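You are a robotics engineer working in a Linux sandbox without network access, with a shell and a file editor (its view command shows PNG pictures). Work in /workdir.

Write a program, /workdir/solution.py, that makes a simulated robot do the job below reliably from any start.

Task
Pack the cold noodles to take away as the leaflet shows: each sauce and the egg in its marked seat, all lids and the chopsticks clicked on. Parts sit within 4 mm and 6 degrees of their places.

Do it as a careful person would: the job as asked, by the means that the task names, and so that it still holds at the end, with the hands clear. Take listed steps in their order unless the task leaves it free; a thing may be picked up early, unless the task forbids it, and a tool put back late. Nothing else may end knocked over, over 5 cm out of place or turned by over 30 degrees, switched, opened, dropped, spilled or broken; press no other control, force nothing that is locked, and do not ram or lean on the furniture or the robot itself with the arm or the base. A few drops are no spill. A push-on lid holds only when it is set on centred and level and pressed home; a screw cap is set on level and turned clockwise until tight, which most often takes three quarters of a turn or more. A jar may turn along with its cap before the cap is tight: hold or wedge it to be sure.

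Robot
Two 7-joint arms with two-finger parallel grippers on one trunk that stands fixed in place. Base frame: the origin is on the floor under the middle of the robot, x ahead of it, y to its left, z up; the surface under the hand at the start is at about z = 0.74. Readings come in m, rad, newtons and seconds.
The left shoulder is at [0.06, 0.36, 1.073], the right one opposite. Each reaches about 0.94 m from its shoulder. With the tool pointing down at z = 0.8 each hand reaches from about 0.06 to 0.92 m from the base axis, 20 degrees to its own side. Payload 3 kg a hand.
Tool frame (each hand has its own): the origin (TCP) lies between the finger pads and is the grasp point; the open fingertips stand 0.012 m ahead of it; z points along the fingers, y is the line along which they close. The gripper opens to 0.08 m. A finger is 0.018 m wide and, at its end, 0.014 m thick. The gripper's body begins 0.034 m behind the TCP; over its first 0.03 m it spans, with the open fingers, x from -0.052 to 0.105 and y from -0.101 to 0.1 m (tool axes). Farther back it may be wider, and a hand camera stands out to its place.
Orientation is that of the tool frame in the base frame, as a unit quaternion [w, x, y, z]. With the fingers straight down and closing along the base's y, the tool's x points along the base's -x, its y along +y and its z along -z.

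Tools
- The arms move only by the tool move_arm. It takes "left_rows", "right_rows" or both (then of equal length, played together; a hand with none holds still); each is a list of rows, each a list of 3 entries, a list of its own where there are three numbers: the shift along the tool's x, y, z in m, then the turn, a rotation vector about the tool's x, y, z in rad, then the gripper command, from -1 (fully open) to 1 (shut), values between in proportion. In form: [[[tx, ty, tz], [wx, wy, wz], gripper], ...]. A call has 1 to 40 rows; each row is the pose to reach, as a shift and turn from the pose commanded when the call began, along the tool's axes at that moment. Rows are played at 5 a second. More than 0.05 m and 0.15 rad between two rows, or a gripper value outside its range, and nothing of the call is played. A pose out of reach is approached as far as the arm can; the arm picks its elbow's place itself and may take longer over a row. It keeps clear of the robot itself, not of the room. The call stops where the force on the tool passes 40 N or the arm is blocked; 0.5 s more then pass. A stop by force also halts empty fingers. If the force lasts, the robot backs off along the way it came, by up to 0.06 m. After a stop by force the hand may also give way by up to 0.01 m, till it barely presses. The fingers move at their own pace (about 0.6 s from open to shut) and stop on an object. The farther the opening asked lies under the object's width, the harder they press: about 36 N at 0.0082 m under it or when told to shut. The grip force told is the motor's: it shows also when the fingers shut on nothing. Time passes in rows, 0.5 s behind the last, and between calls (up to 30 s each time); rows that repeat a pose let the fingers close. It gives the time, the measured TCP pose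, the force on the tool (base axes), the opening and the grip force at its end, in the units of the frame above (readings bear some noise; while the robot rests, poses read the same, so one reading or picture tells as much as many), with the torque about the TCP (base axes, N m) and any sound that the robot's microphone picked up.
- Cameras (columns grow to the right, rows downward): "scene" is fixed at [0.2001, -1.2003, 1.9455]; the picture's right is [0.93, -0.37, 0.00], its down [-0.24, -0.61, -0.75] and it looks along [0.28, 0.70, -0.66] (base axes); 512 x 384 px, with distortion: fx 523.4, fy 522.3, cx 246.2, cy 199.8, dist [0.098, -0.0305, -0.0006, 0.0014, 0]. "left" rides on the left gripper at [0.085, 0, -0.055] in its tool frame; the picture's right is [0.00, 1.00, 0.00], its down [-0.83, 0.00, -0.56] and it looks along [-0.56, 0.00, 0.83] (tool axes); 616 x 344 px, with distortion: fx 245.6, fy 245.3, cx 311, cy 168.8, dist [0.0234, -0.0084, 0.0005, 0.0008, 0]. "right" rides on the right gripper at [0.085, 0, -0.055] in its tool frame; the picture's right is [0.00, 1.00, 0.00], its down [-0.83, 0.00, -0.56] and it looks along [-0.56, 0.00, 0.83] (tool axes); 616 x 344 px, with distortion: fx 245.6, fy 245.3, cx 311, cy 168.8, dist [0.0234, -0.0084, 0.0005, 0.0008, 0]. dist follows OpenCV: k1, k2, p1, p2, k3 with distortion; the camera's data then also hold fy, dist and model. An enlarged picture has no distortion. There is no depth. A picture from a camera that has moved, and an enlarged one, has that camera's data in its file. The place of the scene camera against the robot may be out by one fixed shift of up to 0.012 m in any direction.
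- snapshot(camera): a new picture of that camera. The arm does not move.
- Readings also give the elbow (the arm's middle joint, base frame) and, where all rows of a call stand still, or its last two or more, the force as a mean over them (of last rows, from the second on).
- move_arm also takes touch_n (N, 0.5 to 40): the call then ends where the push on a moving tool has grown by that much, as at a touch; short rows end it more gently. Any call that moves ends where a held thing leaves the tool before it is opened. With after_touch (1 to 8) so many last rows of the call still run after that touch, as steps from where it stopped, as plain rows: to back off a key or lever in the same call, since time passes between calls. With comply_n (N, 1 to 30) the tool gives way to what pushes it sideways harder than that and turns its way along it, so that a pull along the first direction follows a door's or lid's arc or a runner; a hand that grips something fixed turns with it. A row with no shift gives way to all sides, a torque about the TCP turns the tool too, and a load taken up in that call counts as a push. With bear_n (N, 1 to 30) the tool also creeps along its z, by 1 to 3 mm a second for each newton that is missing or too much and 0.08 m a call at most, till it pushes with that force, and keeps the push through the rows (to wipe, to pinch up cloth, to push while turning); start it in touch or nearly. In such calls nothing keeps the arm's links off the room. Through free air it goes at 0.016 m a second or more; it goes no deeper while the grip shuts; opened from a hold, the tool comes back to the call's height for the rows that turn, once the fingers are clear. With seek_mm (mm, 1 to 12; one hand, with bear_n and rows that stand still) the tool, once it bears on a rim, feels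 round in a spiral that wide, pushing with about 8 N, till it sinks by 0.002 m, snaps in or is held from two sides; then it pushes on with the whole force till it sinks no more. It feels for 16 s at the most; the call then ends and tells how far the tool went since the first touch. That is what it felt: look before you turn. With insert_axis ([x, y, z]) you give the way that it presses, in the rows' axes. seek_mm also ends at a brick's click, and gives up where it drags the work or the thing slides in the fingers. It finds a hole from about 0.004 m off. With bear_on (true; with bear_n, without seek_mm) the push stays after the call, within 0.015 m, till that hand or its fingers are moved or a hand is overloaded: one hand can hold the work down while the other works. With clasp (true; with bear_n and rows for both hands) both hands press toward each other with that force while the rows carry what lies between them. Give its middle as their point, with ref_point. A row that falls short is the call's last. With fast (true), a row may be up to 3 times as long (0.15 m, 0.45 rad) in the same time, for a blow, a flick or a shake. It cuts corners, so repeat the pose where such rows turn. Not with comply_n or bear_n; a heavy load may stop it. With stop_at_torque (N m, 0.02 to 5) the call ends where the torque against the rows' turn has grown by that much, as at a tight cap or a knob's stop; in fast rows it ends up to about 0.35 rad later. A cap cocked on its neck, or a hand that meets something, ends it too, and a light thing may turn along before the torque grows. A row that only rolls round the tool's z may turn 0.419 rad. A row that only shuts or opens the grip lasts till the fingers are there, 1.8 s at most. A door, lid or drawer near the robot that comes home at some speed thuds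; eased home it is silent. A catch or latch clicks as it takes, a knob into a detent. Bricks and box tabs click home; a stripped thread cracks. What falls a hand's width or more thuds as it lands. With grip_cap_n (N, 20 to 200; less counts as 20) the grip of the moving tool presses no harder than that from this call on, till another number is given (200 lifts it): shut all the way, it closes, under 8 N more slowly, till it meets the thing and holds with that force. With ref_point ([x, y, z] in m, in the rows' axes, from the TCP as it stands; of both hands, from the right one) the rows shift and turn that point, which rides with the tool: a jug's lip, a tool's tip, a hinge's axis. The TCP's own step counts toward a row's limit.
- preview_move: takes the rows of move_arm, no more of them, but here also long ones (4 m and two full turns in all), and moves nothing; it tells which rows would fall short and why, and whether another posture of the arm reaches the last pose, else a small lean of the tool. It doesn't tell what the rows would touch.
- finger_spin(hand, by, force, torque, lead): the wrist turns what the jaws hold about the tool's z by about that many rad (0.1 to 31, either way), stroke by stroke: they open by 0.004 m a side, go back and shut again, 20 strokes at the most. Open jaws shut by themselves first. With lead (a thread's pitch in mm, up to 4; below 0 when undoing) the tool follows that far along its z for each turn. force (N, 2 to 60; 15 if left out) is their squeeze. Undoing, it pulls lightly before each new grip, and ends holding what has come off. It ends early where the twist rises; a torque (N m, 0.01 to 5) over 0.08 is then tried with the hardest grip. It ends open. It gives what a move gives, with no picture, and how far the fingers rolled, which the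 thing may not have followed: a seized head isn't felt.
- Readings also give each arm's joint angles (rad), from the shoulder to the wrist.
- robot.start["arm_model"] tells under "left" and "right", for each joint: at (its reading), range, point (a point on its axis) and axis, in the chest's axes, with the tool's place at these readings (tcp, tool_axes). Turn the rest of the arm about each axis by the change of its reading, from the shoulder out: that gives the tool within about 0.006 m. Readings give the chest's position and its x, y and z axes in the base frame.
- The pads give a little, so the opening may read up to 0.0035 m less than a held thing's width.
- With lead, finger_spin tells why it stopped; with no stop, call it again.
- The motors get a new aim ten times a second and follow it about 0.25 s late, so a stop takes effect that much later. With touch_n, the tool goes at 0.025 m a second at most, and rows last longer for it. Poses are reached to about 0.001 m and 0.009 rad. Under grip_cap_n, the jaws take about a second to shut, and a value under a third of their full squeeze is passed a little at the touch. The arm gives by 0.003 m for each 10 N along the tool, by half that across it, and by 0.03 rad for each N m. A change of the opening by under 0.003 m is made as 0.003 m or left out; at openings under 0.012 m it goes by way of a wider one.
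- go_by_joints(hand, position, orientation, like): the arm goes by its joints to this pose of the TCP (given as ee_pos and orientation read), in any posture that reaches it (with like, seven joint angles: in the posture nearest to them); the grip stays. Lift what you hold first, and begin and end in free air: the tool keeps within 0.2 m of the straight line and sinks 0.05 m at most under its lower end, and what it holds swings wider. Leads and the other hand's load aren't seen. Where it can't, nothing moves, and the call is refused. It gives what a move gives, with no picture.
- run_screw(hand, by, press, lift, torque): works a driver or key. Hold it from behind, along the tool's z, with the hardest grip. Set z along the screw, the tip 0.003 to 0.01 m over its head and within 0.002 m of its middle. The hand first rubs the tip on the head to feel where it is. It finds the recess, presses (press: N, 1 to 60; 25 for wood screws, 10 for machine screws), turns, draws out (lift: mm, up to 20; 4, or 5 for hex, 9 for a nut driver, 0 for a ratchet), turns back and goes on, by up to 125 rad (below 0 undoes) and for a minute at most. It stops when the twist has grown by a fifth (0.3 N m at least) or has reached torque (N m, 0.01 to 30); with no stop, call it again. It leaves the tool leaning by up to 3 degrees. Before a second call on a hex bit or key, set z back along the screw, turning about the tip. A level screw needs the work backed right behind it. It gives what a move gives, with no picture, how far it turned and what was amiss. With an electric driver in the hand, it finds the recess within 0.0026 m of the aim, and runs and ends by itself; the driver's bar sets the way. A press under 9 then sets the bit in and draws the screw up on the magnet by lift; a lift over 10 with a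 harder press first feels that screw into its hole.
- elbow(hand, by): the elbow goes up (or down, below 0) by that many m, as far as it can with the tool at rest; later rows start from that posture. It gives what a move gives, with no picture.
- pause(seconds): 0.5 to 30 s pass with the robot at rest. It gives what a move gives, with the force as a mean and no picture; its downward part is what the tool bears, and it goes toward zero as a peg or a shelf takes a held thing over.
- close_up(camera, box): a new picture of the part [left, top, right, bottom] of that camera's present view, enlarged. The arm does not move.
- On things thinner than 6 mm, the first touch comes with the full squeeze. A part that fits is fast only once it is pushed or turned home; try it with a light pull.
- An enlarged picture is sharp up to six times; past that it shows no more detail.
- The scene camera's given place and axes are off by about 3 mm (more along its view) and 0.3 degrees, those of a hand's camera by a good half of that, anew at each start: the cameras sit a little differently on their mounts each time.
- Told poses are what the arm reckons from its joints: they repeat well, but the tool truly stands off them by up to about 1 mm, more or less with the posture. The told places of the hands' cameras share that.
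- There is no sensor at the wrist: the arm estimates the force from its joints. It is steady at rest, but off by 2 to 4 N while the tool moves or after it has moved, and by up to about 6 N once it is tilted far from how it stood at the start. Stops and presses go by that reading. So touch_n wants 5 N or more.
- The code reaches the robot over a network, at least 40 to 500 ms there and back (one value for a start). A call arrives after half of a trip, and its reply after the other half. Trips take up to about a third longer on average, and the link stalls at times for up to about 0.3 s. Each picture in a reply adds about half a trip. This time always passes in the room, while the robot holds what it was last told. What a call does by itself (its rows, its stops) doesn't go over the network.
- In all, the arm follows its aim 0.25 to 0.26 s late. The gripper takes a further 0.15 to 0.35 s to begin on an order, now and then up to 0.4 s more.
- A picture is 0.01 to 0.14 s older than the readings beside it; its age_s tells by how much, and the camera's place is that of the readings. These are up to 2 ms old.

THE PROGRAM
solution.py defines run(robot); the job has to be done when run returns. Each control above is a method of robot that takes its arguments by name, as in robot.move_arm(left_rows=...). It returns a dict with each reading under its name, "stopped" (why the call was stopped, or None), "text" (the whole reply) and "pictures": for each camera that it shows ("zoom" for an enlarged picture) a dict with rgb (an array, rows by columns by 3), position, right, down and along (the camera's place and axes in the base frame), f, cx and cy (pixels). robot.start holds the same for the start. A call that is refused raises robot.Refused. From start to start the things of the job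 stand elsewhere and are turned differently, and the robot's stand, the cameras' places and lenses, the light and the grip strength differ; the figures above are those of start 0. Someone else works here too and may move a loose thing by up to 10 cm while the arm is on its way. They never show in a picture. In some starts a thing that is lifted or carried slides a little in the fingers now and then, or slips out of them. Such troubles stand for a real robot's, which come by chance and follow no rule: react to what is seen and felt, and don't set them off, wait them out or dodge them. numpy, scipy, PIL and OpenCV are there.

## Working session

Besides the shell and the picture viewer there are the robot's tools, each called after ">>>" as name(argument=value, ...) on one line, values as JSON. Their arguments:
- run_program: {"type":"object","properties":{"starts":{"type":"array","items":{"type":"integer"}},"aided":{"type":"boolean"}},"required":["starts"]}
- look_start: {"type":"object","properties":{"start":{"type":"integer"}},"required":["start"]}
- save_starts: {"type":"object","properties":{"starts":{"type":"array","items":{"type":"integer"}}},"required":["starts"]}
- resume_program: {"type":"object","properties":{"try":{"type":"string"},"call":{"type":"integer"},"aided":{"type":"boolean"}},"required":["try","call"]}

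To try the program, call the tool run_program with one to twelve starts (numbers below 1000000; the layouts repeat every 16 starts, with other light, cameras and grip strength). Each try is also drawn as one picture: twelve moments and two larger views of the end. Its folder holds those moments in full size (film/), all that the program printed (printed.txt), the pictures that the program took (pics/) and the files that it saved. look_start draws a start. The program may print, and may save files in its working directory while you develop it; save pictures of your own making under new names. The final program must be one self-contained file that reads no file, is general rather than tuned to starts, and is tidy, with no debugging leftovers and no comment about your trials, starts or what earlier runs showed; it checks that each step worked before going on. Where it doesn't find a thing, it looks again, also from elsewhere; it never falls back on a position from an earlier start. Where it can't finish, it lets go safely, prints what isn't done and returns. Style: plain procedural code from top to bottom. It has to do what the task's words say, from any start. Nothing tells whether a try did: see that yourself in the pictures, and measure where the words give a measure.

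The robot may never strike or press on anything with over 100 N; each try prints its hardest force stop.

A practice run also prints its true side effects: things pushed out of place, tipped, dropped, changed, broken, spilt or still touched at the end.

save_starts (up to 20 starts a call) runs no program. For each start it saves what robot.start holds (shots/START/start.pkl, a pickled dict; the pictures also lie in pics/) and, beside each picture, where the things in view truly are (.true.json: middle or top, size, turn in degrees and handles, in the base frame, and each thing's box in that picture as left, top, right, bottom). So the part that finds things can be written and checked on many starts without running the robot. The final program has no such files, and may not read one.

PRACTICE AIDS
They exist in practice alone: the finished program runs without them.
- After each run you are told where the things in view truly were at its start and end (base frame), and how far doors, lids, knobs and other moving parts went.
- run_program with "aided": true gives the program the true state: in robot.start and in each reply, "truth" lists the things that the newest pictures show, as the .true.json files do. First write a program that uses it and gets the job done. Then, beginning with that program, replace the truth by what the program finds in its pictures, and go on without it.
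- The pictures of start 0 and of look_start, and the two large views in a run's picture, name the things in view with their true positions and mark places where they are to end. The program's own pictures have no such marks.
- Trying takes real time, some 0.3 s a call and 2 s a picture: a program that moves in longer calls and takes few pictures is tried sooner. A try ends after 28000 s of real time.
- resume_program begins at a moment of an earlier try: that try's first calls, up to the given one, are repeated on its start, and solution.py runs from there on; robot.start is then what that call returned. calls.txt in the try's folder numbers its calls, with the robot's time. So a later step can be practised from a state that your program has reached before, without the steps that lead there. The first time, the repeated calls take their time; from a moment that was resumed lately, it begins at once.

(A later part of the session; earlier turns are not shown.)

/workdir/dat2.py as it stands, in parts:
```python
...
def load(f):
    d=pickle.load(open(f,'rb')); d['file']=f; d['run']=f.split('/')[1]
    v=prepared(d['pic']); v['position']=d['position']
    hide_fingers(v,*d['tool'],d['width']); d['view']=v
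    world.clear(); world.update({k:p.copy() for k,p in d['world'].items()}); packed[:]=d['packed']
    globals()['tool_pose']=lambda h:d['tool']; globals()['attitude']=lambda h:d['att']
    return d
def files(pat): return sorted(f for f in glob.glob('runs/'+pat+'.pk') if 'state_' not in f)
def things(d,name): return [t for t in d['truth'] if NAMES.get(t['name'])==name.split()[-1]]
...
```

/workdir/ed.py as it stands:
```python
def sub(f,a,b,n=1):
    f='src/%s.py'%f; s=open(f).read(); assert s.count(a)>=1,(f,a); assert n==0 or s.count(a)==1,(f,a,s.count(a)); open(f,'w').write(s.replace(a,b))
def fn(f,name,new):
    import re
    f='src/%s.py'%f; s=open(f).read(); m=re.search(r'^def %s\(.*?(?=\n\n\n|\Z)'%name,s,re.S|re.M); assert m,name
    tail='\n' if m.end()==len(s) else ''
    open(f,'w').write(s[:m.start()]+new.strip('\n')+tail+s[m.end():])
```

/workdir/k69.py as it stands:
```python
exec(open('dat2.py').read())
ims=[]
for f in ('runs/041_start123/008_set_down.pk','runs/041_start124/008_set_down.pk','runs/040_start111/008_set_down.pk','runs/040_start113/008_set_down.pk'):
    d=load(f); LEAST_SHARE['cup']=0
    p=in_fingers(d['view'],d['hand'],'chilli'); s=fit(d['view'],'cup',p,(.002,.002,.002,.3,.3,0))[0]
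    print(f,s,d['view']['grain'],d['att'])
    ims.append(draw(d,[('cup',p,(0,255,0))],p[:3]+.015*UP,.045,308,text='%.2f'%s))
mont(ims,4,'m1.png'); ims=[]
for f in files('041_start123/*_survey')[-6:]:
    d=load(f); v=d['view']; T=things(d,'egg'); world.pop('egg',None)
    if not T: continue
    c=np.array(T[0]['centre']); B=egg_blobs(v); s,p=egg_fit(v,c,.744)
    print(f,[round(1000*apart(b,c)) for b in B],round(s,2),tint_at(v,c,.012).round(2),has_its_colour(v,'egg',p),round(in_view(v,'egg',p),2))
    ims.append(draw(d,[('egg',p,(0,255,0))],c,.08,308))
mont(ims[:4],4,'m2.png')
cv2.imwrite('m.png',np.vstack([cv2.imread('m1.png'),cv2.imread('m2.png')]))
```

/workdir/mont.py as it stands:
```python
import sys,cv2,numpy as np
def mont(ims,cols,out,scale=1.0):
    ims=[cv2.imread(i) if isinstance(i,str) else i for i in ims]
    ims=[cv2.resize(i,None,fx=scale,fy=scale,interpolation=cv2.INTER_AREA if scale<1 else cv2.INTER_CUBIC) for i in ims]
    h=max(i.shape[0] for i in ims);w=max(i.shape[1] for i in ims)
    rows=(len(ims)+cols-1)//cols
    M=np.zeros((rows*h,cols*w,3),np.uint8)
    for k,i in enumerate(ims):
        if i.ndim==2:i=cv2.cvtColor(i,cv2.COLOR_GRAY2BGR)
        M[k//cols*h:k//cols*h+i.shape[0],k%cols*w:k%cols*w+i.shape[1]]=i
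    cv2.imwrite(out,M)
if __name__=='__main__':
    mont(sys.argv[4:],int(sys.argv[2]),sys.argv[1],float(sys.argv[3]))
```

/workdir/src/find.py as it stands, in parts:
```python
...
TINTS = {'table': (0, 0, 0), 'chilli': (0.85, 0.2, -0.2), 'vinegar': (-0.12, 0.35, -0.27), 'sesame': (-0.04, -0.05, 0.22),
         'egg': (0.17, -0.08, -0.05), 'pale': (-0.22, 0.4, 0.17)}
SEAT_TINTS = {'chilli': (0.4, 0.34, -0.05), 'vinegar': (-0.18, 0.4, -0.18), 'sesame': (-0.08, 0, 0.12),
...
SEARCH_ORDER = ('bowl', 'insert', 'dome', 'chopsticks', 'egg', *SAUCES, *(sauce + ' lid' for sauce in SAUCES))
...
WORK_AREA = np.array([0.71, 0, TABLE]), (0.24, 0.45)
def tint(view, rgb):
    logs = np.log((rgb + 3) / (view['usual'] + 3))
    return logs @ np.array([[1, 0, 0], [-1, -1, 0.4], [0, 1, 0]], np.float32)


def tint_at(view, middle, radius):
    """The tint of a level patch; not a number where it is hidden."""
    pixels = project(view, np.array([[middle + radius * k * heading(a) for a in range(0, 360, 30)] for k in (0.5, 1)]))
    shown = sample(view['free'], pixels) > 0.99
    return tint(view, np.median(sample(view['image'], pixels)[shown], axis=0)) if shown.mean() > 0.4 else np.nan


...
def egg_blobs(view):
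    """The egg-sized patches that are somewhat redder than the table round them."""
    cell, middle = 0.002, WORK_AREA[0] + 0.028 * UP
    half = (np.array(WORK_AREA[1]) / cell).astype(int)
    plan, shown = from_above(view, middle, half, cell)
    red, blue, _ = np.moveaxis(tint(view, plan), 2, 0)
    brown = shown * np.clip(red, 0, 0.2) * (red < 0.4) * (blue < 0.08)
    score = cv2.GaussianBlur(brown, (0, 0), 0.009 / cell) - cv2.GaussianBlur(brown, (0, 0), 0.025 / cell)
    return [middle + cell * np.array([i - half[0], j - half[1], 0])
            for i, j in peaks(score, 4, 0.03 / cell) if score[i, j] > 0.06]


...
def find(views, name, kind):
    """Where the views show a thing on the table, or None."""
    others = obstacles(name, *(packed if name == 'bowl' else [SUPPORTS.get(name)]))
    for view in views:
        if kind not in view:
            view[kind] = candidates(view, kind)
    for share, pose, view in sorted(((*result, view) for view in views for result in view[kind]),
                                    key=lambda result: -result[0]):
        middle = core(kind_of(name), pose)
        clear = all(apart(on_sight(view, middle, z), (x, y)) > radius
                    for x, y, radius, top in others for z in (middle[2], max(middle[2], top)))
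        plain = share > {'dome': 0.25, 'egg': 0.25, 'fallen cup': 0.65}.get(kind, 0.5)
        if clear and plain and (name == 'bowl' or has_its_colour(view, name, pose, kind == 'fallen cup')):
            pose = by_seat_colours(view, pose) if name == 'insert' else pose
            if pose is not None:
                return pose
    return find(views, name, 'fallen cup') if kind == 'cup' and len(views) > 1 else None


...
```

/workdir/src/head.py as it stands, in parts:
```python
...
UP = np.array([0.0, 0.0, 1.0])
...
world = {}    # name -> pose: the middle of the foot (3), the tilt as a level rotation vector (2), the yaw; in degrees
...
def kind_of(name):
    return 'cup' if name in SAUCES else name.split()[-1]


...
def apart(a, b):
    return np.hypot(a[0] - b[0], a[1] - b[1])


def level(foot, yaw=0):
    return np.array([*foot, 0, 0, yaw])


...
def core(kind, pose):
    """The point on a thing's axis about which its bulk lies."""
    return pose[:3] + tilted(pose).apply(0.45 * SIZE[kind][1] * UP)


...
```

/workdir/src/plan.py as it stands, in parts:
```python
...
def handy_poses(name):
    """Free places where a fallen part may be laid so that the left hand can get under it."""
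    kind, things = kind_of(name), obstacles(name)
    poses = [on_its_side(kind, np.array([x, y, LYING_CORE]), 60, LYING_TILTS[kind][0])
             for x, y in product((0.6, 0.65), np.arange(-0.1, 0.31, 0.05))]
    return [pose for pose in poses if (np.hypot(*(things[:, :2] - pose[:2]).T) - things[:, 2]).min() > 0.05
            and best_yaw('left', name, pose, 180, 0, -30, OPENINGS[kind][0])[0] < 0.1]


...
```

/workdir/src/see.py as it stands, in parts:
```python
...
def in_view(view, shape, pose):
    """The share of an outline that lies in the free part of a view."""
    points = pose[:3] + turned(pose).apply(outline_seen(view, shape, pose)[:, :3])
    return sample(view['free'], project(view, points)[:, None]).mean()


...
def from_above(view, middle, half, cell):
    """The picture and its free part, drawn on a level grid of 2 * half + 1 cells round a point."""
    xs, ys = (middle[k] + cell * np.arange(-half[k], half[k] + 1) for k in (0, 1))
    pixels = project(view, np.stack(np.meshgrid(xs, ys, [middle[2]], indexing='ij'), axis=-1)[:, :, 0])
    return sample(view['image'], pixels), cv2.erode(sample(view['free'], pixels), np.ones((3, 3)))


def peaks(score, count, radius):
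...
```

View /workdir/m.png

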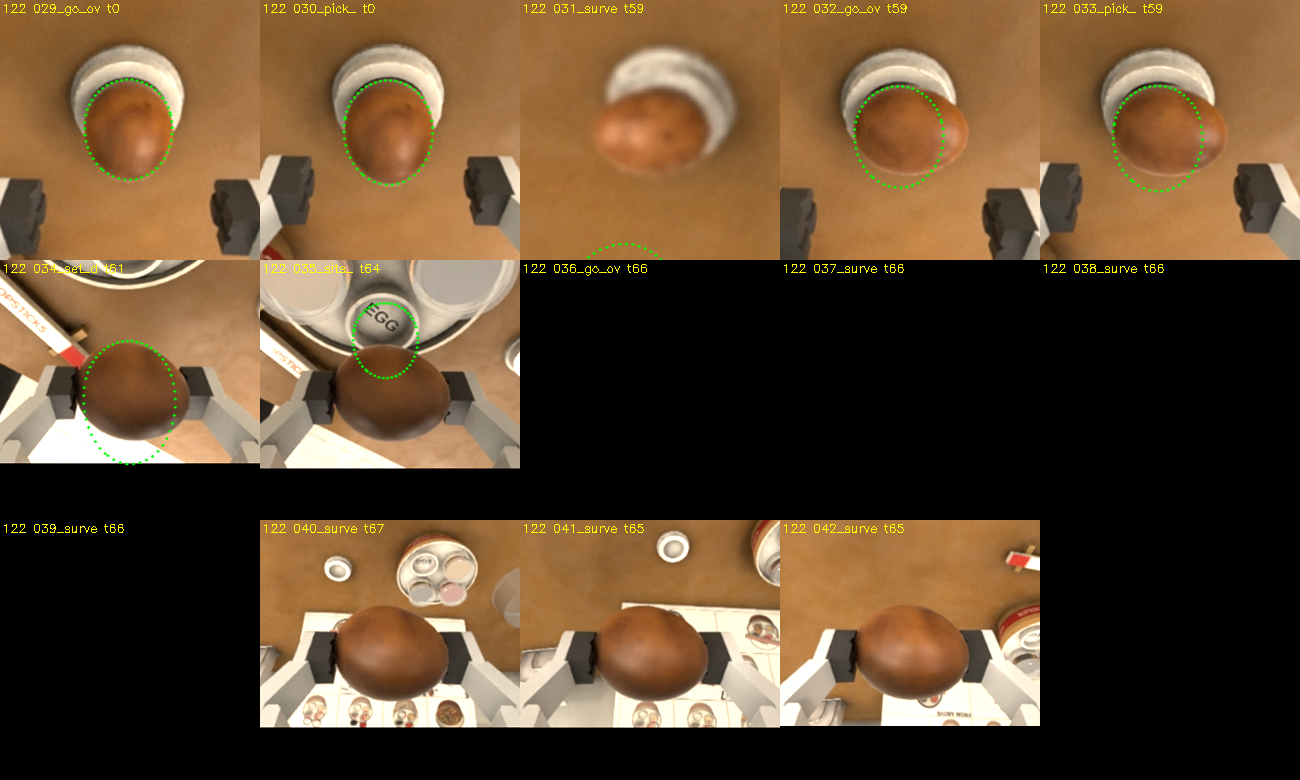

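```bash
cd /workdir && sed -i 's/tint_at(v,c,.012).round(2)/np.round(tint_at(v,c,.012),2)/' k69.py && sed -i "s/    print(f,s,d\['view'\]\['grain'\],d\['att'\])/    print(f,s,d['view']['grain'],(p-world['chilli']).round(4))/" k69.py && python k69.py
```

```text
runs/041_start123/008_set_down.pk 0.2876712328767123 1.0469870567321777 [-0.0005 -0.      0.0002  0.0019 -0.0081  0.    ]
runs/041_start124/008_set_down.pk 0.5970149253731343 0.5737982988357544 [-0.0009 -0.0001  0.0003  0.0019 -0.0113  0.    ]
runs/040_start111/008_set_down.pk 0.6857142857142857 0.6360706090927124 [-0.0007  0.0002  0.0008 -0.0034 -0.0041  0.    ]
runs/040_start113/008_set_down.pk 0.6619718309859155 0.8133864998817444 [ 0.0001  0.0002  0.0003 -0.0067  0.0107  0.    ]
runs/041_start123/029_survey.pk [21] 0.67 [0.11 0.09 0.03] False 1.0
runs/041_start123/030_survey.pk [] 0.68 nan False 0.35
runs/041_start123/031_survey.pk [] 0.79 [ 0.14  0.07 -0.  ] True 1.0
runs/041_start123/032_survey.pk [24] 0.64 [0.1  0.13 0.05] False 1.0
runs/041_start123/033_survey.pk [] 0.0 nan False 0.0
runs/041_start123/034_survey.pk [] 0.34 nan False 0.21
```

View /workdir/m.png

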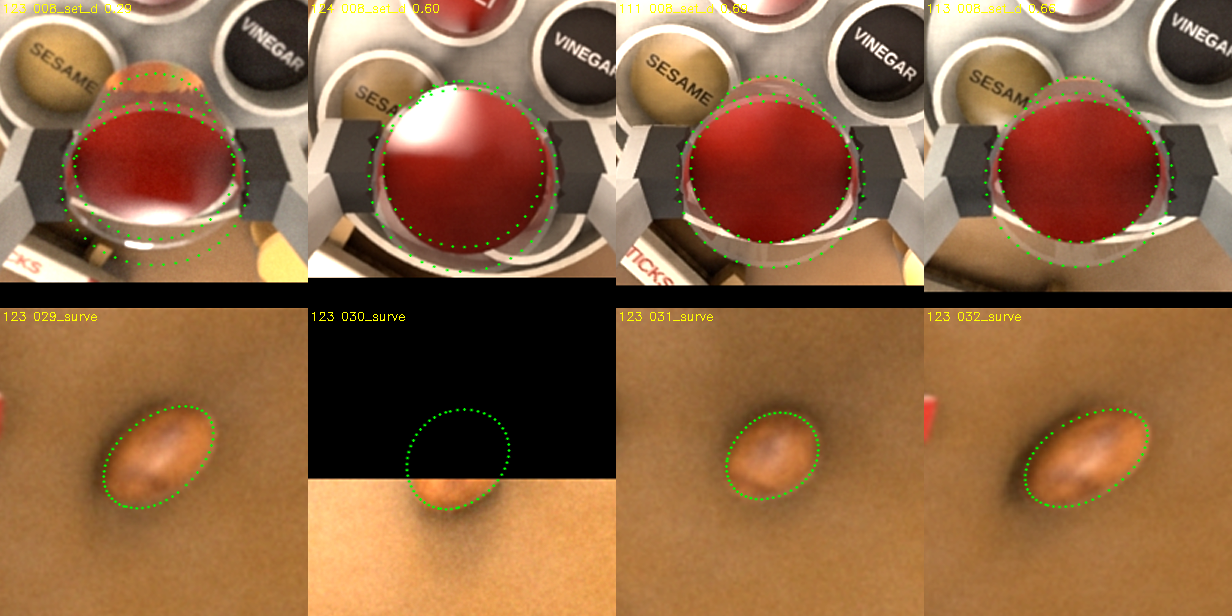

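```bash
cd /workdir && cat > k70.py <<'E'
exec(open('dat2.py').read())
from multiprocessing import Pool
def blobs(view,cut):
    cell, middle = 0.002, WORK_AREA[0] + 0.028 * UP
    half = (np.array(WORK_AREA[1]) / cell).astype(int)
    plan, shown = from_above(view, middle, half, cell)
    red, blue, _ = np.moveaxis(tint(view, plan), 2, 0)
    brown = shown * np.clip(red, 0, 0.2) * (red < 0.4) * (blue < cut)
    score = cv2.GaussianBlur(brown, (0, 0), 0.009 / cell) - cv2.GaussianBlur(brown, (0, 0), 0.025 / cell)
    return [(middle + cell * np.array([i - half[0], j - half[1], 0]),score[i,j]) for i, j in peaks(score, 4, 0.03 / cell)]
def one(f):
    d=load(f); v=d['view']; T=things(d,'egg')
    if not T or T[0]['centre'][2]>.78: return
    c=np.array(T[0]['centre'])
    if in_view(v,'egg',level(c-.027*UP))<.9: return
    out=[T[0]['tilt'],*tint_at(v,c,.012)]
    for cut in (.08,.15,.25):
        B=blobs(v,cut); m=[s for b,s in B if apart(b,c)<.012]; o=[s for b,s in B if apart(b,c)>=.025]
        out+=[m[0] if m else 0,max(o+[0])]
    return out
R=np.array([r for r in Pool(2).map(one,files('0[34]*/*_survey')) if r])
for nm,S in (('up',R[R[:,0]<10]),('lying',R[R[:,0]>=10])):
    print(nm,len(S)); print(np.percentile(S[:,1:],[0,2,10,50,90,98,100],axis=0).round(3))
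    for e in ((0.17,-0.08,-0.05),(.16,-.03,-.03),(.15,0,-.02)):
        TINTS['egg']=e; print(e,np.mean([min(TINTS,key=lambda k:np.linalg.norm(t-np.array(TINTS[k])))=='egg' for t in S[:,1:4]]))
E
python k70.py
```

```text
up 279
[[ 0.131 -0.218 -0.134  0.084  0.017  0.087  0.021  0.086  0.033]
 [ 0.14  -0.166 -0.123  0.087  0.021  0.089  0.029  0.089  0.036]
 [ 0.15  -0.151 -0.099  0.09   0.026  0.092  0.036  0.092  0.046]
 [ 0.166 -0.118 -0.065  0.096  0.044  0.097  0.051  0.097  0.061]
 [ 0.182 -0.078 -0.029  0.103  0.071  0.102  0.072  0.102  0.073]
 [ 0.19  -0.057 -0.009  0.108  0.076  0.107  0.076  0.106  0.078]
 [ 0.205 -0.019  0.006  0.11   0.087  0.109  0.088  0.109  0.088]]
(0.17, -0.08, -0.05) 1.0
(0.16, -0.03, -0.03) 1.0
(0.15, 0, -0.02) 1.0
lying 218
[[ 0.061 -0.116 -0.084  0.     0.018  0.     0.018  0.     0.018]
 [ 0.075 -0.075 -0.078  0.     0.019  0.     0.026  0.     0.035]
 [ 0.082 -0.03  -0.031  0.     0.026  0.     0.039  0.     0.05 ]
 [ 0.106  0.043  0.016  0.     0.044  0.017  0.049  0.     0.058]
 [ 0.14   0.107  0.054  0.072  0.081  0.073  0.081  0.073  0.082]
 [ 0.148  0.142  0.065  0.086  0.088  0.087  0.088  0.087  0.088]
 [ 0.157  0.161  0.091  0.093  0.104  0.094  0.103  0.094  0.102]]
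(0.17, -0.08, -0.05) 0.3577981651376147
(0.16, -0.03, -0.03) 0.5825688073394495
(0.15, 0, -0.02) 0.9128440366972477
```

```bash
cd /workdir && python - <<'E'
from ed import *
sub('find',"'egg': (0.17, -0.08, -0.05)","'egg': (0.15, -0.02, -0.02)")
sub('find',"(blue < 0.08)","(blue < 0.15)")
sub('find',"score[i, j] > 0.06","score[i, j] > 0.04")
sub('find',"{'dome': 0.25, 'egg': 0.25, 'fallen cup': 0.65}","{'dome': 0.25, 'egg': 0.4, 'fallen cup': 0.65}")
sub('plan',"product((0.6, 0.65), np.arange(-0.1, 0.31, 0.05))","product((0.63, 0.68), np.arange(-0.1, 0.31, 0.05))")
E
cat > k71.py <<'E'
exec(open('dat2.py').read())
from multiprocessing import Pool
import collections
def one(f):
    d=load(f); v=d['view']; T=things(d,'egg')
    loose=[n for n in SEARCH_ORDER if n not in packed and (n!='bowl' or not packed)]
    if 'egg' not in loose: return
    for n in loose: world.pop(n,None)
    for n in loose[:loose.index('egg')+1]:
        p=find([v],n,kind_of(n))
        if p is not None: world[n]=p
    c=np.array(T[0]['centre']) if T else np.zeros(3)
    vis=bool(T) and c[2]<.78 and in_view(v,'egg',level(c-.027*UP))>.9
    k='lying' if T and T[0]['tilt']>10 else 'up'
    if p is None: return (k+' miss' if vis else 'hidden'),f
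    return (k+' ok' if apart(core('egg',p),c)<.012 else 'FALSE'),f,p[:2].round(2),c.round(2)
fs=files('0[34]*/001_survey')+[f for f in files('0[34]*/*_survey') if '001_' not in f][::5]
R=[r for r in Pool(2).map(one,fs) if r]
print(collections.Counter(r[0] for r in R))
for r in R:
    if r[0] in('FALSE','up miss'): print(*r)
E
time python k71.py
```

```text
Counter({'up ok': 114, 'lying ok': 44, 'hidden': 10})
real	4m9.786s
user	8m4.633s
sys	0m6.090s
```

```bash
cd /workdir; ls; wc -l src/*.py; cat build.sh; cat dev.py
```

```text
base.py
build.sh
dat2.py
data.py
dev.py
e1.py
e2.py
e3.py
e4.py
e5.py
e6.py
e7.py
e8.py
ed.py
explore1.py
f1.py
f2.py
f3.py
g1.py
g2.py
g3.py
g4.py
h1.py
h2.py
h3.py
h4.py
h5.py
h6.py
h7.py
h8.py
i1.py
i2.py
i3.py
i4.py
i5.py
i6.py
i7.py
j1.py
j2.py
j3.py
j4.py
j5.py
j6.py
j7.py
j8.py
j9.py
k1.py
k10.py
k11.py
k12.py
k2.py
k3.py
k4.py
k5.py
k6.py
k60.py
k61.py
k62.py
k63.py
k64.py
k65.py
k66.py
k67.py
k68.py
k69.py
k7.py
k70.py
k71.py
k8.py
k9.py
m.png
m1.png
m1.py
m2.png
m2.py
m3.py
meas.py
mont.py
old
pics
r68.pk
runs
shots
solution.py
src
start0
t1.py
t2.py
t3.py
t_phys.py
t_plan.py
tlib.py
tx.py
v
  203 src/find.py
  167 src/head.py
  256 src/job.py
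  113 src/motion.py
  137 src/plan.py
  194 src/see.py
 1070 total
#!/bin/bash
# usage: build.sh [extra files appended]
cd /workdir; cat src/head.py src/see.py src/find.py src/motion.py src/plan.py src/job.py "$@" > solution.py; python -m pyflakes solution.py 2>/dev/null; python -c "import solution"; wc -l solution.py


# ================================================================ development harness
import sys, pickle, traceback, time as _time
NAMES={'takeaway bowl':'bowl','sauce insert':'insert','chilli oil cup':'chilli','vinegar cup':'vinegar','sesame paste cup':'sesame','tea egg':'egg','dome lid':'dome','chopstick pack':'chopsticks','cup lid':'lid','egg stand':'stand','chopstick rest':'rest'}
np.set_printoptions(suppress=True,precision=4,linewidth=200)
D={'calls':0,'truth':[],'n':0,'notes':[]}
def tfoot(t): return np.array(t['centre'])-UP*t['size'][2]/2
def note(s): D['notes'].append(s); print('NOTE',s)
class Spy:
    def __init__(s,r): s.r=r; s.start=r.start; s.Refused=r.Refused
    def __getattr__(s,n):
        f=getattr(s.r,n)
        def g(**k):
            r=f(**k); D['calls']+=1
            if n=='snapshot': D['truth']=r.get('truth',[]); D['pic']=r['pictures'][k['camera']]
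            for l in r['text'].split('\n'):
                if 'heard' in l or 'out of reach' in l or 'stopped' in l or 'left the' in l: print('   >> call',D['calls'],r.get('time'),l[:200])
                if 'out of reach' in l: note('reach@%d'%D['calls'])
                if 'heard' in l and l.strip()!='heard: snap': note(l[7:30]+'@%d'%D['calls'])
                if 'left the' in l: note('slip@%d'%D['calls'])
            return r
        return g
def terr(name,pose):
    T=[t for t in D['truth'] if NAMES.get(t['name'])==name.split()[-1]]
    if pose is None or not T: return [(t['centre'],t['tilt']) for t in T]
    t=min(T,key=lambda t:np.linalg.norm(tfoot(t)-pose[:3]))
    return 'err %s dyaw %.1f tilt %.0f/%d'%(((pose[:3]-tfoot(t))*1000).round(1),wrap(pose[5]-t['yaw'],180) if name in PERIOD else 0,np.hypot(*pose[3:5]),t['tilt'])
def wrapf(n,after,before=None):
    f=globals()[n]
    def g(*a,**k):
        if before: before(*a,**k)
        r=f(*a,**k); after(r,*a,**k); return r
    globals()[n]=g
def _look(v,hand):
    D['n']+=1; tag=sys._getframe(2).f_code.co_name
    print(' look',D['n'],tag,hand,'call',D['calls'],'t',state['reading']['time'])
    pickle.dump(dict(pic=D['pic'],truth=D['truth'],hand=hand,tool=tool_pose(hand),att=attitude(hand),width=state['reading'][hand+'_grip_width'],position=v['position'],world={k:p.copy() for k,p in world.items()},packed=list(packed),held=state['held'],tag=tag,name=D.get('name')),open('%03d_%s.pk'%(D['n'],tag),'wb'))
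wrapf('look',_look)
wrapf('locate',lambda r,v,n,*a:print('  locate',n,None if r is None else r.round(4),terr(n,r)))
wrapf('in_fingers',lambda r,v,h,n:print('  in_fingers',n,'change',None if r is None else ((r-world[n])*[1e3,1e3,1e3,1,1,1]).round(1),terr(n,r),'w',state['reading'][h+'_grip_width'],state['reading'][h+'_finger_force']))
def _pack(n):
    D['name']=n; print('=== PACK',n,'call',D['calls'])
    pickle.dump(dict(world=world,packed=packed,state={k:v for k,v in state.items() if k not in('robot','reading')}),open('state_%03d.pk'%D['calls'],'wb'))
wrapf('pack',lambda r,n:None,_pack)
def _survey(r,*w):
    for n in SEARCH_ORDER:
        if n not in packed: print('  survey',n,world[n].round(3),terr(n,world[n]))
wrapf('survey',_survey,lambda *w:note('survey(%s)@%d'%(w[-1],D['calls'])) if len(w)<5 else None)
wrapf('choose_grasp',lambda r,n,*a:print(' grasp',n,r and {k:(v if k=='hand' else np.round(v,2).tolist()) for k,v in r.items()}) or (r or note('nograsp '+n)))
wrapf('choose_press',lambda r,n:print(' press',n,r))
for _n in ('go_over','pick_up','set_down','press_home'): wrapf(_n,lambda r,n,*a,_n=_n:print(' ',_n,n,bool(r),'call',D['calls']) or (r or note('%s(%s)@%d'%(_n,n,D['calls']))))
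wrapf('sits_in_place',lambda r,n:print('  sits',n,bool(r),((world[n]-place_of(n))*[1e3,1e3,1e3,1,1,1]).round(1)) or (r or note('sits(%s)@%d'%(n,D['calls']))))
def _move(r,h,p,yaw,lean,*a,**k):
    e=attitude(h)-[yaw,lean]
    if not r or 'touch_n' in k or np.abs(e).max()>2: print('   move',bool(r),'call',D['calls'],'off',((tool_pose(h)[0]-p)*1000).round(1),e.round(1),'F',state['reading'][h+'_contact_force'])
wrapf('move',_move)
wrapf('shift',lambda r,h,d,*a,**k:print('   push',tool_pose(h)[0],state['reading'][h+'_contact_force'],state['snapped']) if d<0 else None)
wrapf('set_fingers',lambda r,h,o:print('   fingers %.4f'%o,state['reading'][h+'_grip_width'],state['reading'][h+'_finger_force']))
def score(robot):
    T=[t for c in ('scene','left','right') for t in robot.snapshot(camera=c).get('truth',[])]
    if not T: return 'unaided'
    G={}
    for t in T:
        if t not in G.setdefault(NAMES.get(t['name']),[]): G[NAMES.get(t['name'])].append(t)
    out=[]; c=lambda n:np.array(G[n][0]['centre'])
    def add(n,t,goal,z,yaw=None):
        e=apart(t['centre'],goal)*1000; dz=(t['centre'][2]-z)*1000; dy=0 if yaw is None else wrap(t['yaw']-yaw,180)
        out.append('%s%s%.1f'%('!!' if e>3.6 or abs(dz)>2.5 or t['tilt']>3 or abs(dy)>5 else '',n[:3],e)+(' dz%.0f'%dz if abs(dz)>1.5 else '')+(' t%d'%t['tilt'] if t['tilt']>1 else '')+(' y%.0f'%dy if abs(dy)>1.5 else ''))
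    for n in STEPS:
        try:
            k=kind_of(n)
            if n in SEAT_ANGLE: add(n,G[n][0],c('insert')+SEAT_CIRCLE*heading(G['insert'][0]['yaw']+SEAT_ANGLE[n]),.823 if n=='egg' else .811)
            elif k=='lid': add('lid',min(G['lid'],key=lambda t:apart(t['centre'],c(STEPS[n]))),c(STEPS[n]),.8245)
            else: add(n,G[n][0],c('dome' if k=='chopsticks' else 'bowl'),{'insert':.8,'dome':.832,'chopsticks':.859}[n],{'dome':G['insert'][0]['yaw'],'chopsticks':G['dome'][0]['yaw']}.get(n))
        except (KeyError,IndexError): out.append('?'+n)
    return ' '.join(out)
_run=run
def run(robot):
    out=sys.stdout; sys.stdout=open('log.txt','w',buffering=1); spy=Spy(robot); t0=_time.process_time()
    try: (globals().get('_test') or _run)(spy)
    except Exception: traceback.print_exc(file=sys.stdout); note('CRASH '+traceback.format_exc()[-300:])
    s=score(spy); print(s); sys.stdout.close(); sys.stdout=out
    print('packed %d t=%.0f cpu=%.0f |'%(len(packed),state['reading']['time'],_time.process_time()-t0),s,'|','; '.join(D['notes']))
```

```bash
cd /workdir; cat src/head.py src/see.py
```

```text
"""Packs the cold noodles as the leaflet shows: insert, sauce cups, their lids, egg, dome, chopsticks.

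Every part is found by its outline in the hand cameras. Before a part is set down, it and its place
are measured in one picture. Lids and chopsticks count as on only once they were heard to snap.
"""
from itertools import product

import cv2
import numpy as np
from scipy.spatial.transform import Rotation

TABLE = 0.74
UP = np.array([0.0, 0.0, 1.0])
SHOULDER = {'left': np.array([0.06, 0.36, 1.073]), 'right': np.array([0.06, -0.36, 1.073])}
OWN_SIDE = {'left': 1, 'right': -1}
OTHER = {'left': 'right', 'right': 'left'}

# The parts in the leaflet's order, each with the thing by which its place is measured.
STEPS = {'insert': 'bowl', 'chilli': 'insert', 'vinegar': 'insert', 'sesame': 'insert',
         'chilli lid': 'chilli', 'vinegar lid': 'vinegar', 'sesame lid': 'sesame',
         'egg': 'insert', 'dome': 'bowl', 'chopsticks': 'dome'}
SAUCES = ('chilli', 'vinegar', 'sesame')
SUPPORTS = {'egg': 'stand', 'chopsticks': 'rest'}
SEAT_ANGLE = {'vinegar': 45, 'chilli': 135, 'sesame': 225, 'egg': 315}
SEAT_CIRCLE = 0.042     # from the insert's middle to a seat's
CLIP_OFFSET = 0.0152    # from the dome's middle to a clip's
DOME_ROOF = 0.058
EGG_WAIST = 0.0235      # from the egg's foot to where it is widest
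MOST_LEAN = 55          # of the hand when it sets a part down
PACK_YAW = 90           # the way that insert, dome and chopsticks are to lie, which the hands reach best

# Radius and height of each kind of thing; the long ones are a row of such cylinders.
SIZE = {'bowl': (0.076, 0.062), 'insert': (0.072, 0.016), 'cup': (0.0235, 0.030), 'lid': (0.0262, 0.009),
        'egg': (0.021, 0.054), 'dome': (0.080, 0.070), 'chopsticks': (0.012, 0.010),
        'stand': (0.030, 0.015), 'rest': (0.026, 0.012)}
HALF_LENGTH = {'chopsticks': 0.085, 'rest': 0.05}
# The tilts at which a fallen cup or egg comes to rest, and how high its core then is.
LYING_TILTS = {'cup': (81,), 'egg': (84, 102)}
LYING_CORE = TABLE + 0.0203
# How high over the table a part's foot is once it is set in its place.
PLACE_HEIGHT = {'insert': 0.052, 'cup': 0.056, 'lid': 0.0815, 'egg': 0.056, 'dome': 0.057, 'chopsticks': 0.118}
# Finger openings: to come down round a part, to hold it, and to let it go.
OPENINGS = {'insert': (0.058, 0.038, 0.054), 'cup': (0.064, 0.040, 0.052), 'lid': (0.068, 0.046, 0.057),
            'egg': (0.058, 0.037, 0.048), 'dome': (0.052, 0.023, 0.045), 'chopsticks': (0.038, 0.012, 0.030)}
# How far a held part is kept to the side while the camera looks past it at its place.
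STEP_ASIDE = {'insert': 0.08, 'cup': 0.055, 'lid': 0.055, 'egg': 0.055, 'dome': 0, 'chopsticks': 0}
# How much higher a part is carried because it may swing down in the fingers.
SWAY = {'insert': 0.01, 'dome': 0.025, 'chopsticks': 0.03}
# The kinds that snap on: how high over their foot they are pressed, with what opening, and what lean is too much.
PRESSES = {'lid': (0.009, 0, 40), 'dome': (DOME_ROOF, 0.045, 40), 'chopsticks': (0.010, 0.04, 8)}
# The kinds whose turn matters, with the turn after which their outline repeats.
PERIOD = {'insert': 90, 'dome': 180, 'chopsticks': 180}

state = {}    # the robot, its last readings and what each hand was last told
world = {}    # name -> pose: the middle of the foot (3), the tilt as a level rotation vector (2), the yaw; in degrees
packed = []   # the parts that are in their places


class Trouble(Exception):
    """The job cannot be finished."""


# ---------------------------------------------------------------- geometry

def kind_of(name):
    return 'cup' if name in SAUCES else name.split()[-1]


def heading(angle):
    return np.array([np.cos(np.radians(angle)), np.sin(np.radians(angle)), 0.0])


def wrap(angle, period=360):
    return (angle + period / 2) % period - period / 2


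def at_height(p, z):
    return np.array([p[0], p[1], z])


def apart(a, b):
    return np.hypot(a[0] - b[0], a[1] - b[1])


def level(foot, yaw=0):
    return np.array([*foot, 0, 0, yaw])


def tilted(pose):
    return Rotation.from_rotvec([*pose[3:5], 0], degrees=True)


def turned(pose):
    return tilted(pose) * Rotation.from_euler('z', pose[5], degrees=True)


def core(kind, pose):
    """The point on a thing's axis about which its bulk lies."""
    return pose[:3] + tilted(pose).apply(0.45 * SIZE[kind][1] * UP)


def tilt_of(pose):
    return np.hypot(*pose[3:5])


def lies(pose):
    return tilt_of(pose) > 45


def rests_alike(a, b):
    return tilt_of(a - b) < 15 or not (lies(a) or lies(b))


def on_its_side(kind, middle, yaw, tilt):
    """The pose of a part with its core at a point and its top tilted toward a yaw."""
    pose = np.array([0, 0, 0, *(tilt * heading(yaw + 90)[:2]), yaw])
    return pose + level(middle - core(kind, pose))


def frame(yaw, lean):
    """The tool's axes. It leans about the line along which the fingers close; a positive lean raises the camera."""
    return Rotation.from_euler('ZY', [yaw, 180 + lean], degrees=True).as_matrix()


def ride(pose, before, after):
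    """The pose of a thing that rides with a tool from one (place, axes) to another."""
    change = after[1] @ before[1].T
    turn = Rotation.from_matrix(change) * turned(pose)
    axis = turn.apply(UP)
    tilt = np.cross(UP, axis) / (np.hypot(*axis[:2]) + 1e-12) * np.degrees(np.arccos(np.clip(axis[2], -1, 1)))
    x, y, _ = (Rotation.from_rotvec(-tilt, degrees=True) * turn).apply([1, 0, 0])
    return np.array([*(after[0] + change @ (pose[:3] - before[0])), *tilt[:2], np.degrees(np.arctan2(y, x))])


def cylinders(name):
    """A known thing as upright cylinders: rows of x, y, radius, top."""
    pose, kind = world[name], kind_of(name)
    radius, height = SIZE[kind]
    if kind == 'egg' or lies(pose):
        middles = pose[:3] + tilted(pose).apply([0.4 * height * UP, 0.6 * height * UP])
        return [(x, y, radius, z + radius) for x, y, z in middles]
    along = np.linspace(-1, 1, 9) * HALF_LENGTH[kind] if kind in HALF_LENGTH else [0]
    return [(x, y, radius, z) for x, y, z in pose[:3] + turned(pose).apply([(x, 0, height) for x in along])]


def obstacles(*skip):
    return np.array([row for name in world if name not in skip for row in cylinders(name)]).reshape(-1, 4)


def in_bowl(pose):
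    return pose[2] > TABLE + 0.035


def turn_between(name, a, b):
    """How far a part has to turn from one pose to another; a round one need not."""
    return wrap(b[5] - a[5], 180) if kind_of(name) in PERIOD or lies(b) else 0


def place_of(name):
    """The pose in which a part is to be set down."""
    kind, base, yaw = kind_of(name), world[STEPS[name]], world[name][5]
    foot = at_height(base, TABLE + PLACE_HEIGHT[kind])
    if name in SEAT_ANGLE:
        foot += SEAT_CIRCLE * heading(base[5] + SEAT_ANGLE[name])
    if kind in PERIOD:
        yaw += wrap((PACK_YAW if kind == 'insert' else world['insert' if kind == 'dome' else 'dome'][5]) - yaw, 180)
    return level(foot, yaw)


# ---------------------------------------------------------------- outlines in pictures
# An outline is a thing's sharp edges as rows of: point (3); the way the edge runs, anticlockwise as seen (3);
# whether the inside is brighter (1), darker (-1) or either (0); and whether the edge shows on the side
# toward the camera (1), on the far side (-1) or on both (0).

def circle(radius, height, sign, side=0, middle=(0, 0, 0)):
    angles = np.linspace(0, 360, int(24 + 900 * radius), endpoint=False)
    return np.array([(*(middle + radius * heading(a) + height * UP), *heading(a + 90), sign, side) for a in angles])


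def edges(corners, sign, side=0):
    rows = []
    for a, b in zip(np.array(corners[:-1]), np.array(corners[1:])):
        length = np.linalg.norm(b - a)
        for t in np.linspace(0.0015, length - 0.0015, int(5 + 250 * length)):
            rows.append((*(a + t * (b - a) / length), *((b - a) / length), sign, side))
    return np.array(rows)


def block(length, width, bottom, top, sign, aside=0):
    corners = np.array([(1, -1), (1, 1), (-1, 1), (-1, -1), (1, -1)]) * [length / 2, width / 2] + [0, aside]
    return np.vstack([edges([(*corner, z) for corner in corners], sign, side) for z, side in ((bottom, 1), (top, -1))])


PAD_BORDER = [[(0.009, 0.0498, 0.0094), (0.009, 0.0492, -0.005)], [(0.0075, 0.0487, -0.005), (-0.0083, 0.0485, -0.005)]]
OUTLINES = {
    'bowl': np.vstack([circle(0.076, 0.062, 1), circle(0.073, 0.062, -1)]),
    'insert': np.vstack([circle(0.072, 0.004, 1)]
                        + [circle(radius, 0.016, sign, 0, SEAT_CIRCLE * heading(angle))
                           for angle in SEAT_ANGLE.values() for radius, sign in ((0.025, 1), (0.022, -1))]),
    'cup': np.vstack([circle(0.0213, 0.0235, 0, -1), circle(0.0216, 0.029, 0, 1), circle(0.0236, 0.0295, 1),
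                      circle(0.019, 0, 1, 1)]),
    'sauce': circle(0.0216, 0.024, 0),
    'lid': np.vstack([circle(0.0243, 0.0062, 1), circle(0.0263, 0.0073, 1, -1), circle(0.0264, 0, 1, 1)]),
    'disc': circle(0.0255, 0.007, 1),
    'dome': np.vstack([circle(0.072, 0.0565, 1), circle(0.080, 0.006, 1), circle(0.0738, 0.006, -1)]
                      + [block(0.0318, 0.0076, 0.069, 0.070, 1, side * CLIP_OFFSET) for side in (-1, 1)]),
    'chopsticks': np.vstack([block(0.189, 0.0195, 0.001, 0.009, 0)]    # and, counting thrice, where its ends turn red
                            + 3 * [edges([(side * 0.065, side * y, 0.009) for y in (-0.009, 0.009)], 1) for side in (-1, 1)]),
    'pads': np.vstack([edges([(x, side * y, z) for x, y, z in line[::-side]], -1)
                       for side in (-1, 1) for line in PAD_BORDER]),
}


def egg_rim(eye):
    """The egg's outline from a point in its own frame: a blunt and a pointed half of an ellipsoid."""
    rows = []
    angles = np.radians(np.arange(0, 360, 7))[:, None]
    for half, side in ((EGG_WAIST, -1), (0.0295, 1)):
        radii = np.array([0.0202, 0.0202, half])
        sight = (eye - EGG_WAIST * UP) / radii
        first = np.cross(sight, [1.0, 0.1, 0.01])
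        first, second = (v / np.linalg.norm(v) for v in (first, np.cross(sight, first)))
        spread = np.sqrt(max(0.0, 1 - 1 / (sight @ sight)))
        units = sight / (sight @ sight) + spread * (np.cos(angles) * first + np.sin(angles) * second)
        courses = np.cos(angles) * second - np.sin(angles) * first
        rim = np.c_[units * radii + EGG_WAIST * UP, courses * radii / half, np.tile([1, 0], (len(angles), 1))]
        rows.append(rim[units[:, 2] * side > 0])
    return np.vstack(rows)


def cup_side(eye):
    """A cup's outline from a point beside it: base, sauce, rim, and the lines where its wall turns away."""
    toward, spread = np.degrees([np.arctan2(eye[1], eye[0]), np.arccos(min(1.0, 0.02 / np.hypot(*eye[:2])))])
    return np.vstack([circle(0.0182, 0.001, 0, eye[2] > 0), circle(0.0216, 0.024, 0, eye[2] < 0.024), circle(0.0236, 0.0295, 0)]
                     + [edges([0.0182 * heading(a), 0.0216 * heading(a) + 0.024 * UP], 0)
                        for a in (toward - spread, toward + spread)])


def outline_seen(view, shape, pose):
    eye = turned(pose).inv().apply(view['position'] - pose[:3])
    if shape == 'egg':
        return egg_rim(eye)
    rows = cup_side(eye) if shape == 'fallen cup' else OUTLINES[shape]
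    return rows[(np.cross(rows[:, 3:6], UP) * (eye - rows[:, :3])).sum(axis=1) * rows[:, 7] >= 0]


def project(view, points):
    """The pixels at which a picture shows points."""
    d = points - view['position']
    depth = np.maximum(d @ view['along'], 0.005)
    x, y = d @ view['right'] / depth, d @ view['down'] / depth
    k1, k2, p1, p2, k3 = view['dist']
    r2 = np.minimum(x * x + y * y, 2.5)
    scale = 1 + r2 * (k1 + r2 * (k2 + r2 * k3))
    return np.stack([view['f'] * (x * scale + 2 * p1 * x * y + p2 * (r2 + 2 * x * x)) + view['cx'],
                     view['fy'] * (y * scale + 2 * p2 * x * y + p1 * (r2 + 2 * y * y)) + view['cy']], axis=-1)


def sample(image, pixels):
    return cv2.remap(image, pixels.astype(np.float32), None, cv2.INTER_LINEAR)


def hide(view, points):
    """Takes what the points' hull covers out of the free part of a view."""
    hull = cv2.convexHull(np.clip(project(view, points), -2000, 2000).round().astype(np.int32))
    cv2.fillConvexPoly(view['free'], hull, 0)
    cv2.polylines(view['free'], [hull], True, 0, 5)


def prepared(picture):
    """A picture with its smoothed image, its grain, its usual colour and the mask of its free part."""
    image = cv2.GaussianBlur(picture['rgb'].astype(np.float32), (0, 0), 0.8)
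    free = np.zeros(image.shape[:2], np.float32)
    free[3:-3, 3:-3] = 1
    grain = max(0.5, float(np.median(np.linalg.norm(np.diff(image, axis=1), axis=2))))
    return {'dist': (0,) * 5, 'fy': picture['f'], **picture, 'image': image, 'free': free, 'grain': grain,
            'usual': np.median(image[:len(image) * 2 // 3], axis=(0, 1))}


def in_view(view, shape, pose):
    """The share of an outline that lies in the free part of a view."""
    points = pose[:3] + turned(pose).apply(outline_seen(view, shape, pose)[:, :3])
    return sample(view['free'], project(view, points)[:, None]).mean()


def fit(view, shape, pose, slack, windows=(6, 4, 3, 2, 1.5)):
    """Moves an outline onto the picture's edges, held near the given pose by its six slacks.
    Returns the share of the outline that then lies on an edge, and the pose."""
    start, pose, slack = np.array(pose, float), np.array(pose, float), np.array(slack, float)
    for window in windows:
        outline = outline_seen(view, shape, pose)
        points = pose[:3] + turned(pose).apply(outline[:, :3])
        pixels = project(view, points)
        normals = (project(view, points + 1e-4 * turned(pose).apply(outline[:, 3:6])) - pixels)[:, ::-1] * [-1, 1]
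        normals /= np.linalg.norm(normals, axis=1)[:, None] + 1e-12
        seen = sample(view['free'], pixels[:, None])[:, 0] > 0.99

        steps = np.arange(-window - 1, window + 1.1, 0.5)
        profile = sample(view['image'], pixels[:, None] + steps[:, None] * normals[:, None])
        fall = profile[:, :-2] - profile[:, 2:]
        signed = outline[:, 6:7] * (fall @ ([2, -2, 0] if shape == 'egg' else [0.3, 0.6, 0.75]))
        strength = np.where(outline[:, 6:7] == 0, np.linalg.norm(fall, axis=2), signed) / view['grain']
        before, here, after = strength[:, :-2], strength[:, 1:-1], strength[:, 2:]
        merit = np.sqrt(np.maximum(here, 0)) * np.exp(-0.5 * (steps[2:-2] / window) ** 2)
        merit *= (here >= before) & (here > after) & (here > 2.5)
        peak = np.arange(len(points)), merit.argmax(axis=1)
        before, here, after = before[peak], here[peak], after[peak]
        offset = steps[2:-2][peak[1]] + 0.25 * (after - before) / np.maximum(2 * here - before - after, 1e-6)
        trust = seen * (merit[peak] > 0) * np.clip(here / 8, 0, 1)

        nudged = [project(view, near[:3] + turned(near).apply(outline[:, :3])) for near in pose + np.diag(slack) / 100]
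        slopes = 100 * ((np.array(nudged) - pixels) * normals).sum(axis=2).T
        drift = (pose - start) / np.maximum(slack, 1e-9)
        step = np.zeros(6)
        for spread in (window / 2, window / 3, window / 4):
            weight = 0.3 * trust / (1 + ((offset - slopes @ step) / spread) ** 2) ** 2
            step = np.linalg.solve(slopes.T @ (weight[:, None] * slopes) + np.eye(6),
                                   slopes.T @ (weight * offset) - drift)
        pose += step * slack
    on_edge = (trust > 0.4) & (np.abs(offset - slopes @ step) < 0.8)
    return on_edge.sum() / max(seen.sum(), 0.4 * len(seen)), pose


def from_above(view, middle, half, cell):
    """The picture and its free part, drawn on a level grid of 2 * half + 1 cells round a point."""
    xs, ys = (middle[k] + cell * np.arange(-half[k], half[k] + 1) for k in (0, 1))
    pixels = project(view, np.stack(np.meshgrid(xs, ys, [middle[2]], indexing='ij'), axis=-1)[:, :, 0])
    return sample(view['image'], pixels), cv2.erode(sample(view['free'], pixels), np.ones((3, 3)))


def peaks(score, count, radius):
    score, found = score.copy(), []
    for _ in range(count):
        i, j = np.unravel_index(score.argmax(), score.shape)
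        found.append((i, j))
        cv2.circle(score, (int(j), int(i)), int(radius), -9, -1)
    return found


def search(view, shape, middle, span, yaws, count=1):
    """Slides a level outline over the view, up to span (x, y) from the middle. Returns the best poses."""
    cell = np.clip((view['position'][2] - middle[2]) / 200, 0.0008, 0.002)
    border = int(np.hypot(*OUTLINES[shape][:, :2].T).max() / cell) + 2
    half = (np.array(span) / cell).astype(int)
    outlines = [outline_seen(view, shape, level(middle, yaw))[::2] for yaw in yaws]
    score, seen = np.zeros((2, len(yaws), *(2 * half + 1)), np.float32)
    for height in np.unique(OUTLINES[shape][:, 2]):
        plan, shown = from_above(view, middle + height * UP, half + border, cell)
        gx, gy = (cv2.Sobel(plan, cv2.CV_32F, *order) / (8 * view['grain']) for order in ((0, 1), (1, 0)))
        xx, xy, yy = (cv2.GaussianBlur(g.sum(axis=2), (0, 0), 0.7) for g in (gx * gx, gx * gy, gy * gy))
        cosine, sine = shown * (xx - yy) / (xx + yy + 6), shown * 2 * xy / (xx + yy + 6)
        for k, yaw in enumerate(yaws):
            for row in outlines[k][outlines[k][:, 2] == height]:
                i, j = border + np.round((row[0] * heading(yaw) + row[1] * heading(yaw + 90))[:2] / cell).astype(int)
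                part = np.s_[i:i + score.shape[1], j:j + score.shape[2]]
                twice = 2 * (np.radians(yaw) + np.arctan2(row[4], row[3]))
                score[k] -= np.float32(np.cos(twice)) * cosine[part] + np.float32(np.sin(twice)) * sine[part]
                seen[k] += shown[part]
    score /= np.maximum(seen, 0.6 * len(outlines[0]))
    return [level(middle + cell * np.array([i - half[0], j - half[1], 0]), yaws[score[:, i, j].argmax()])
            for i, j in peaks(score.max(axis=0), count, min(0.015, span[0] / 4) / cell)]
```

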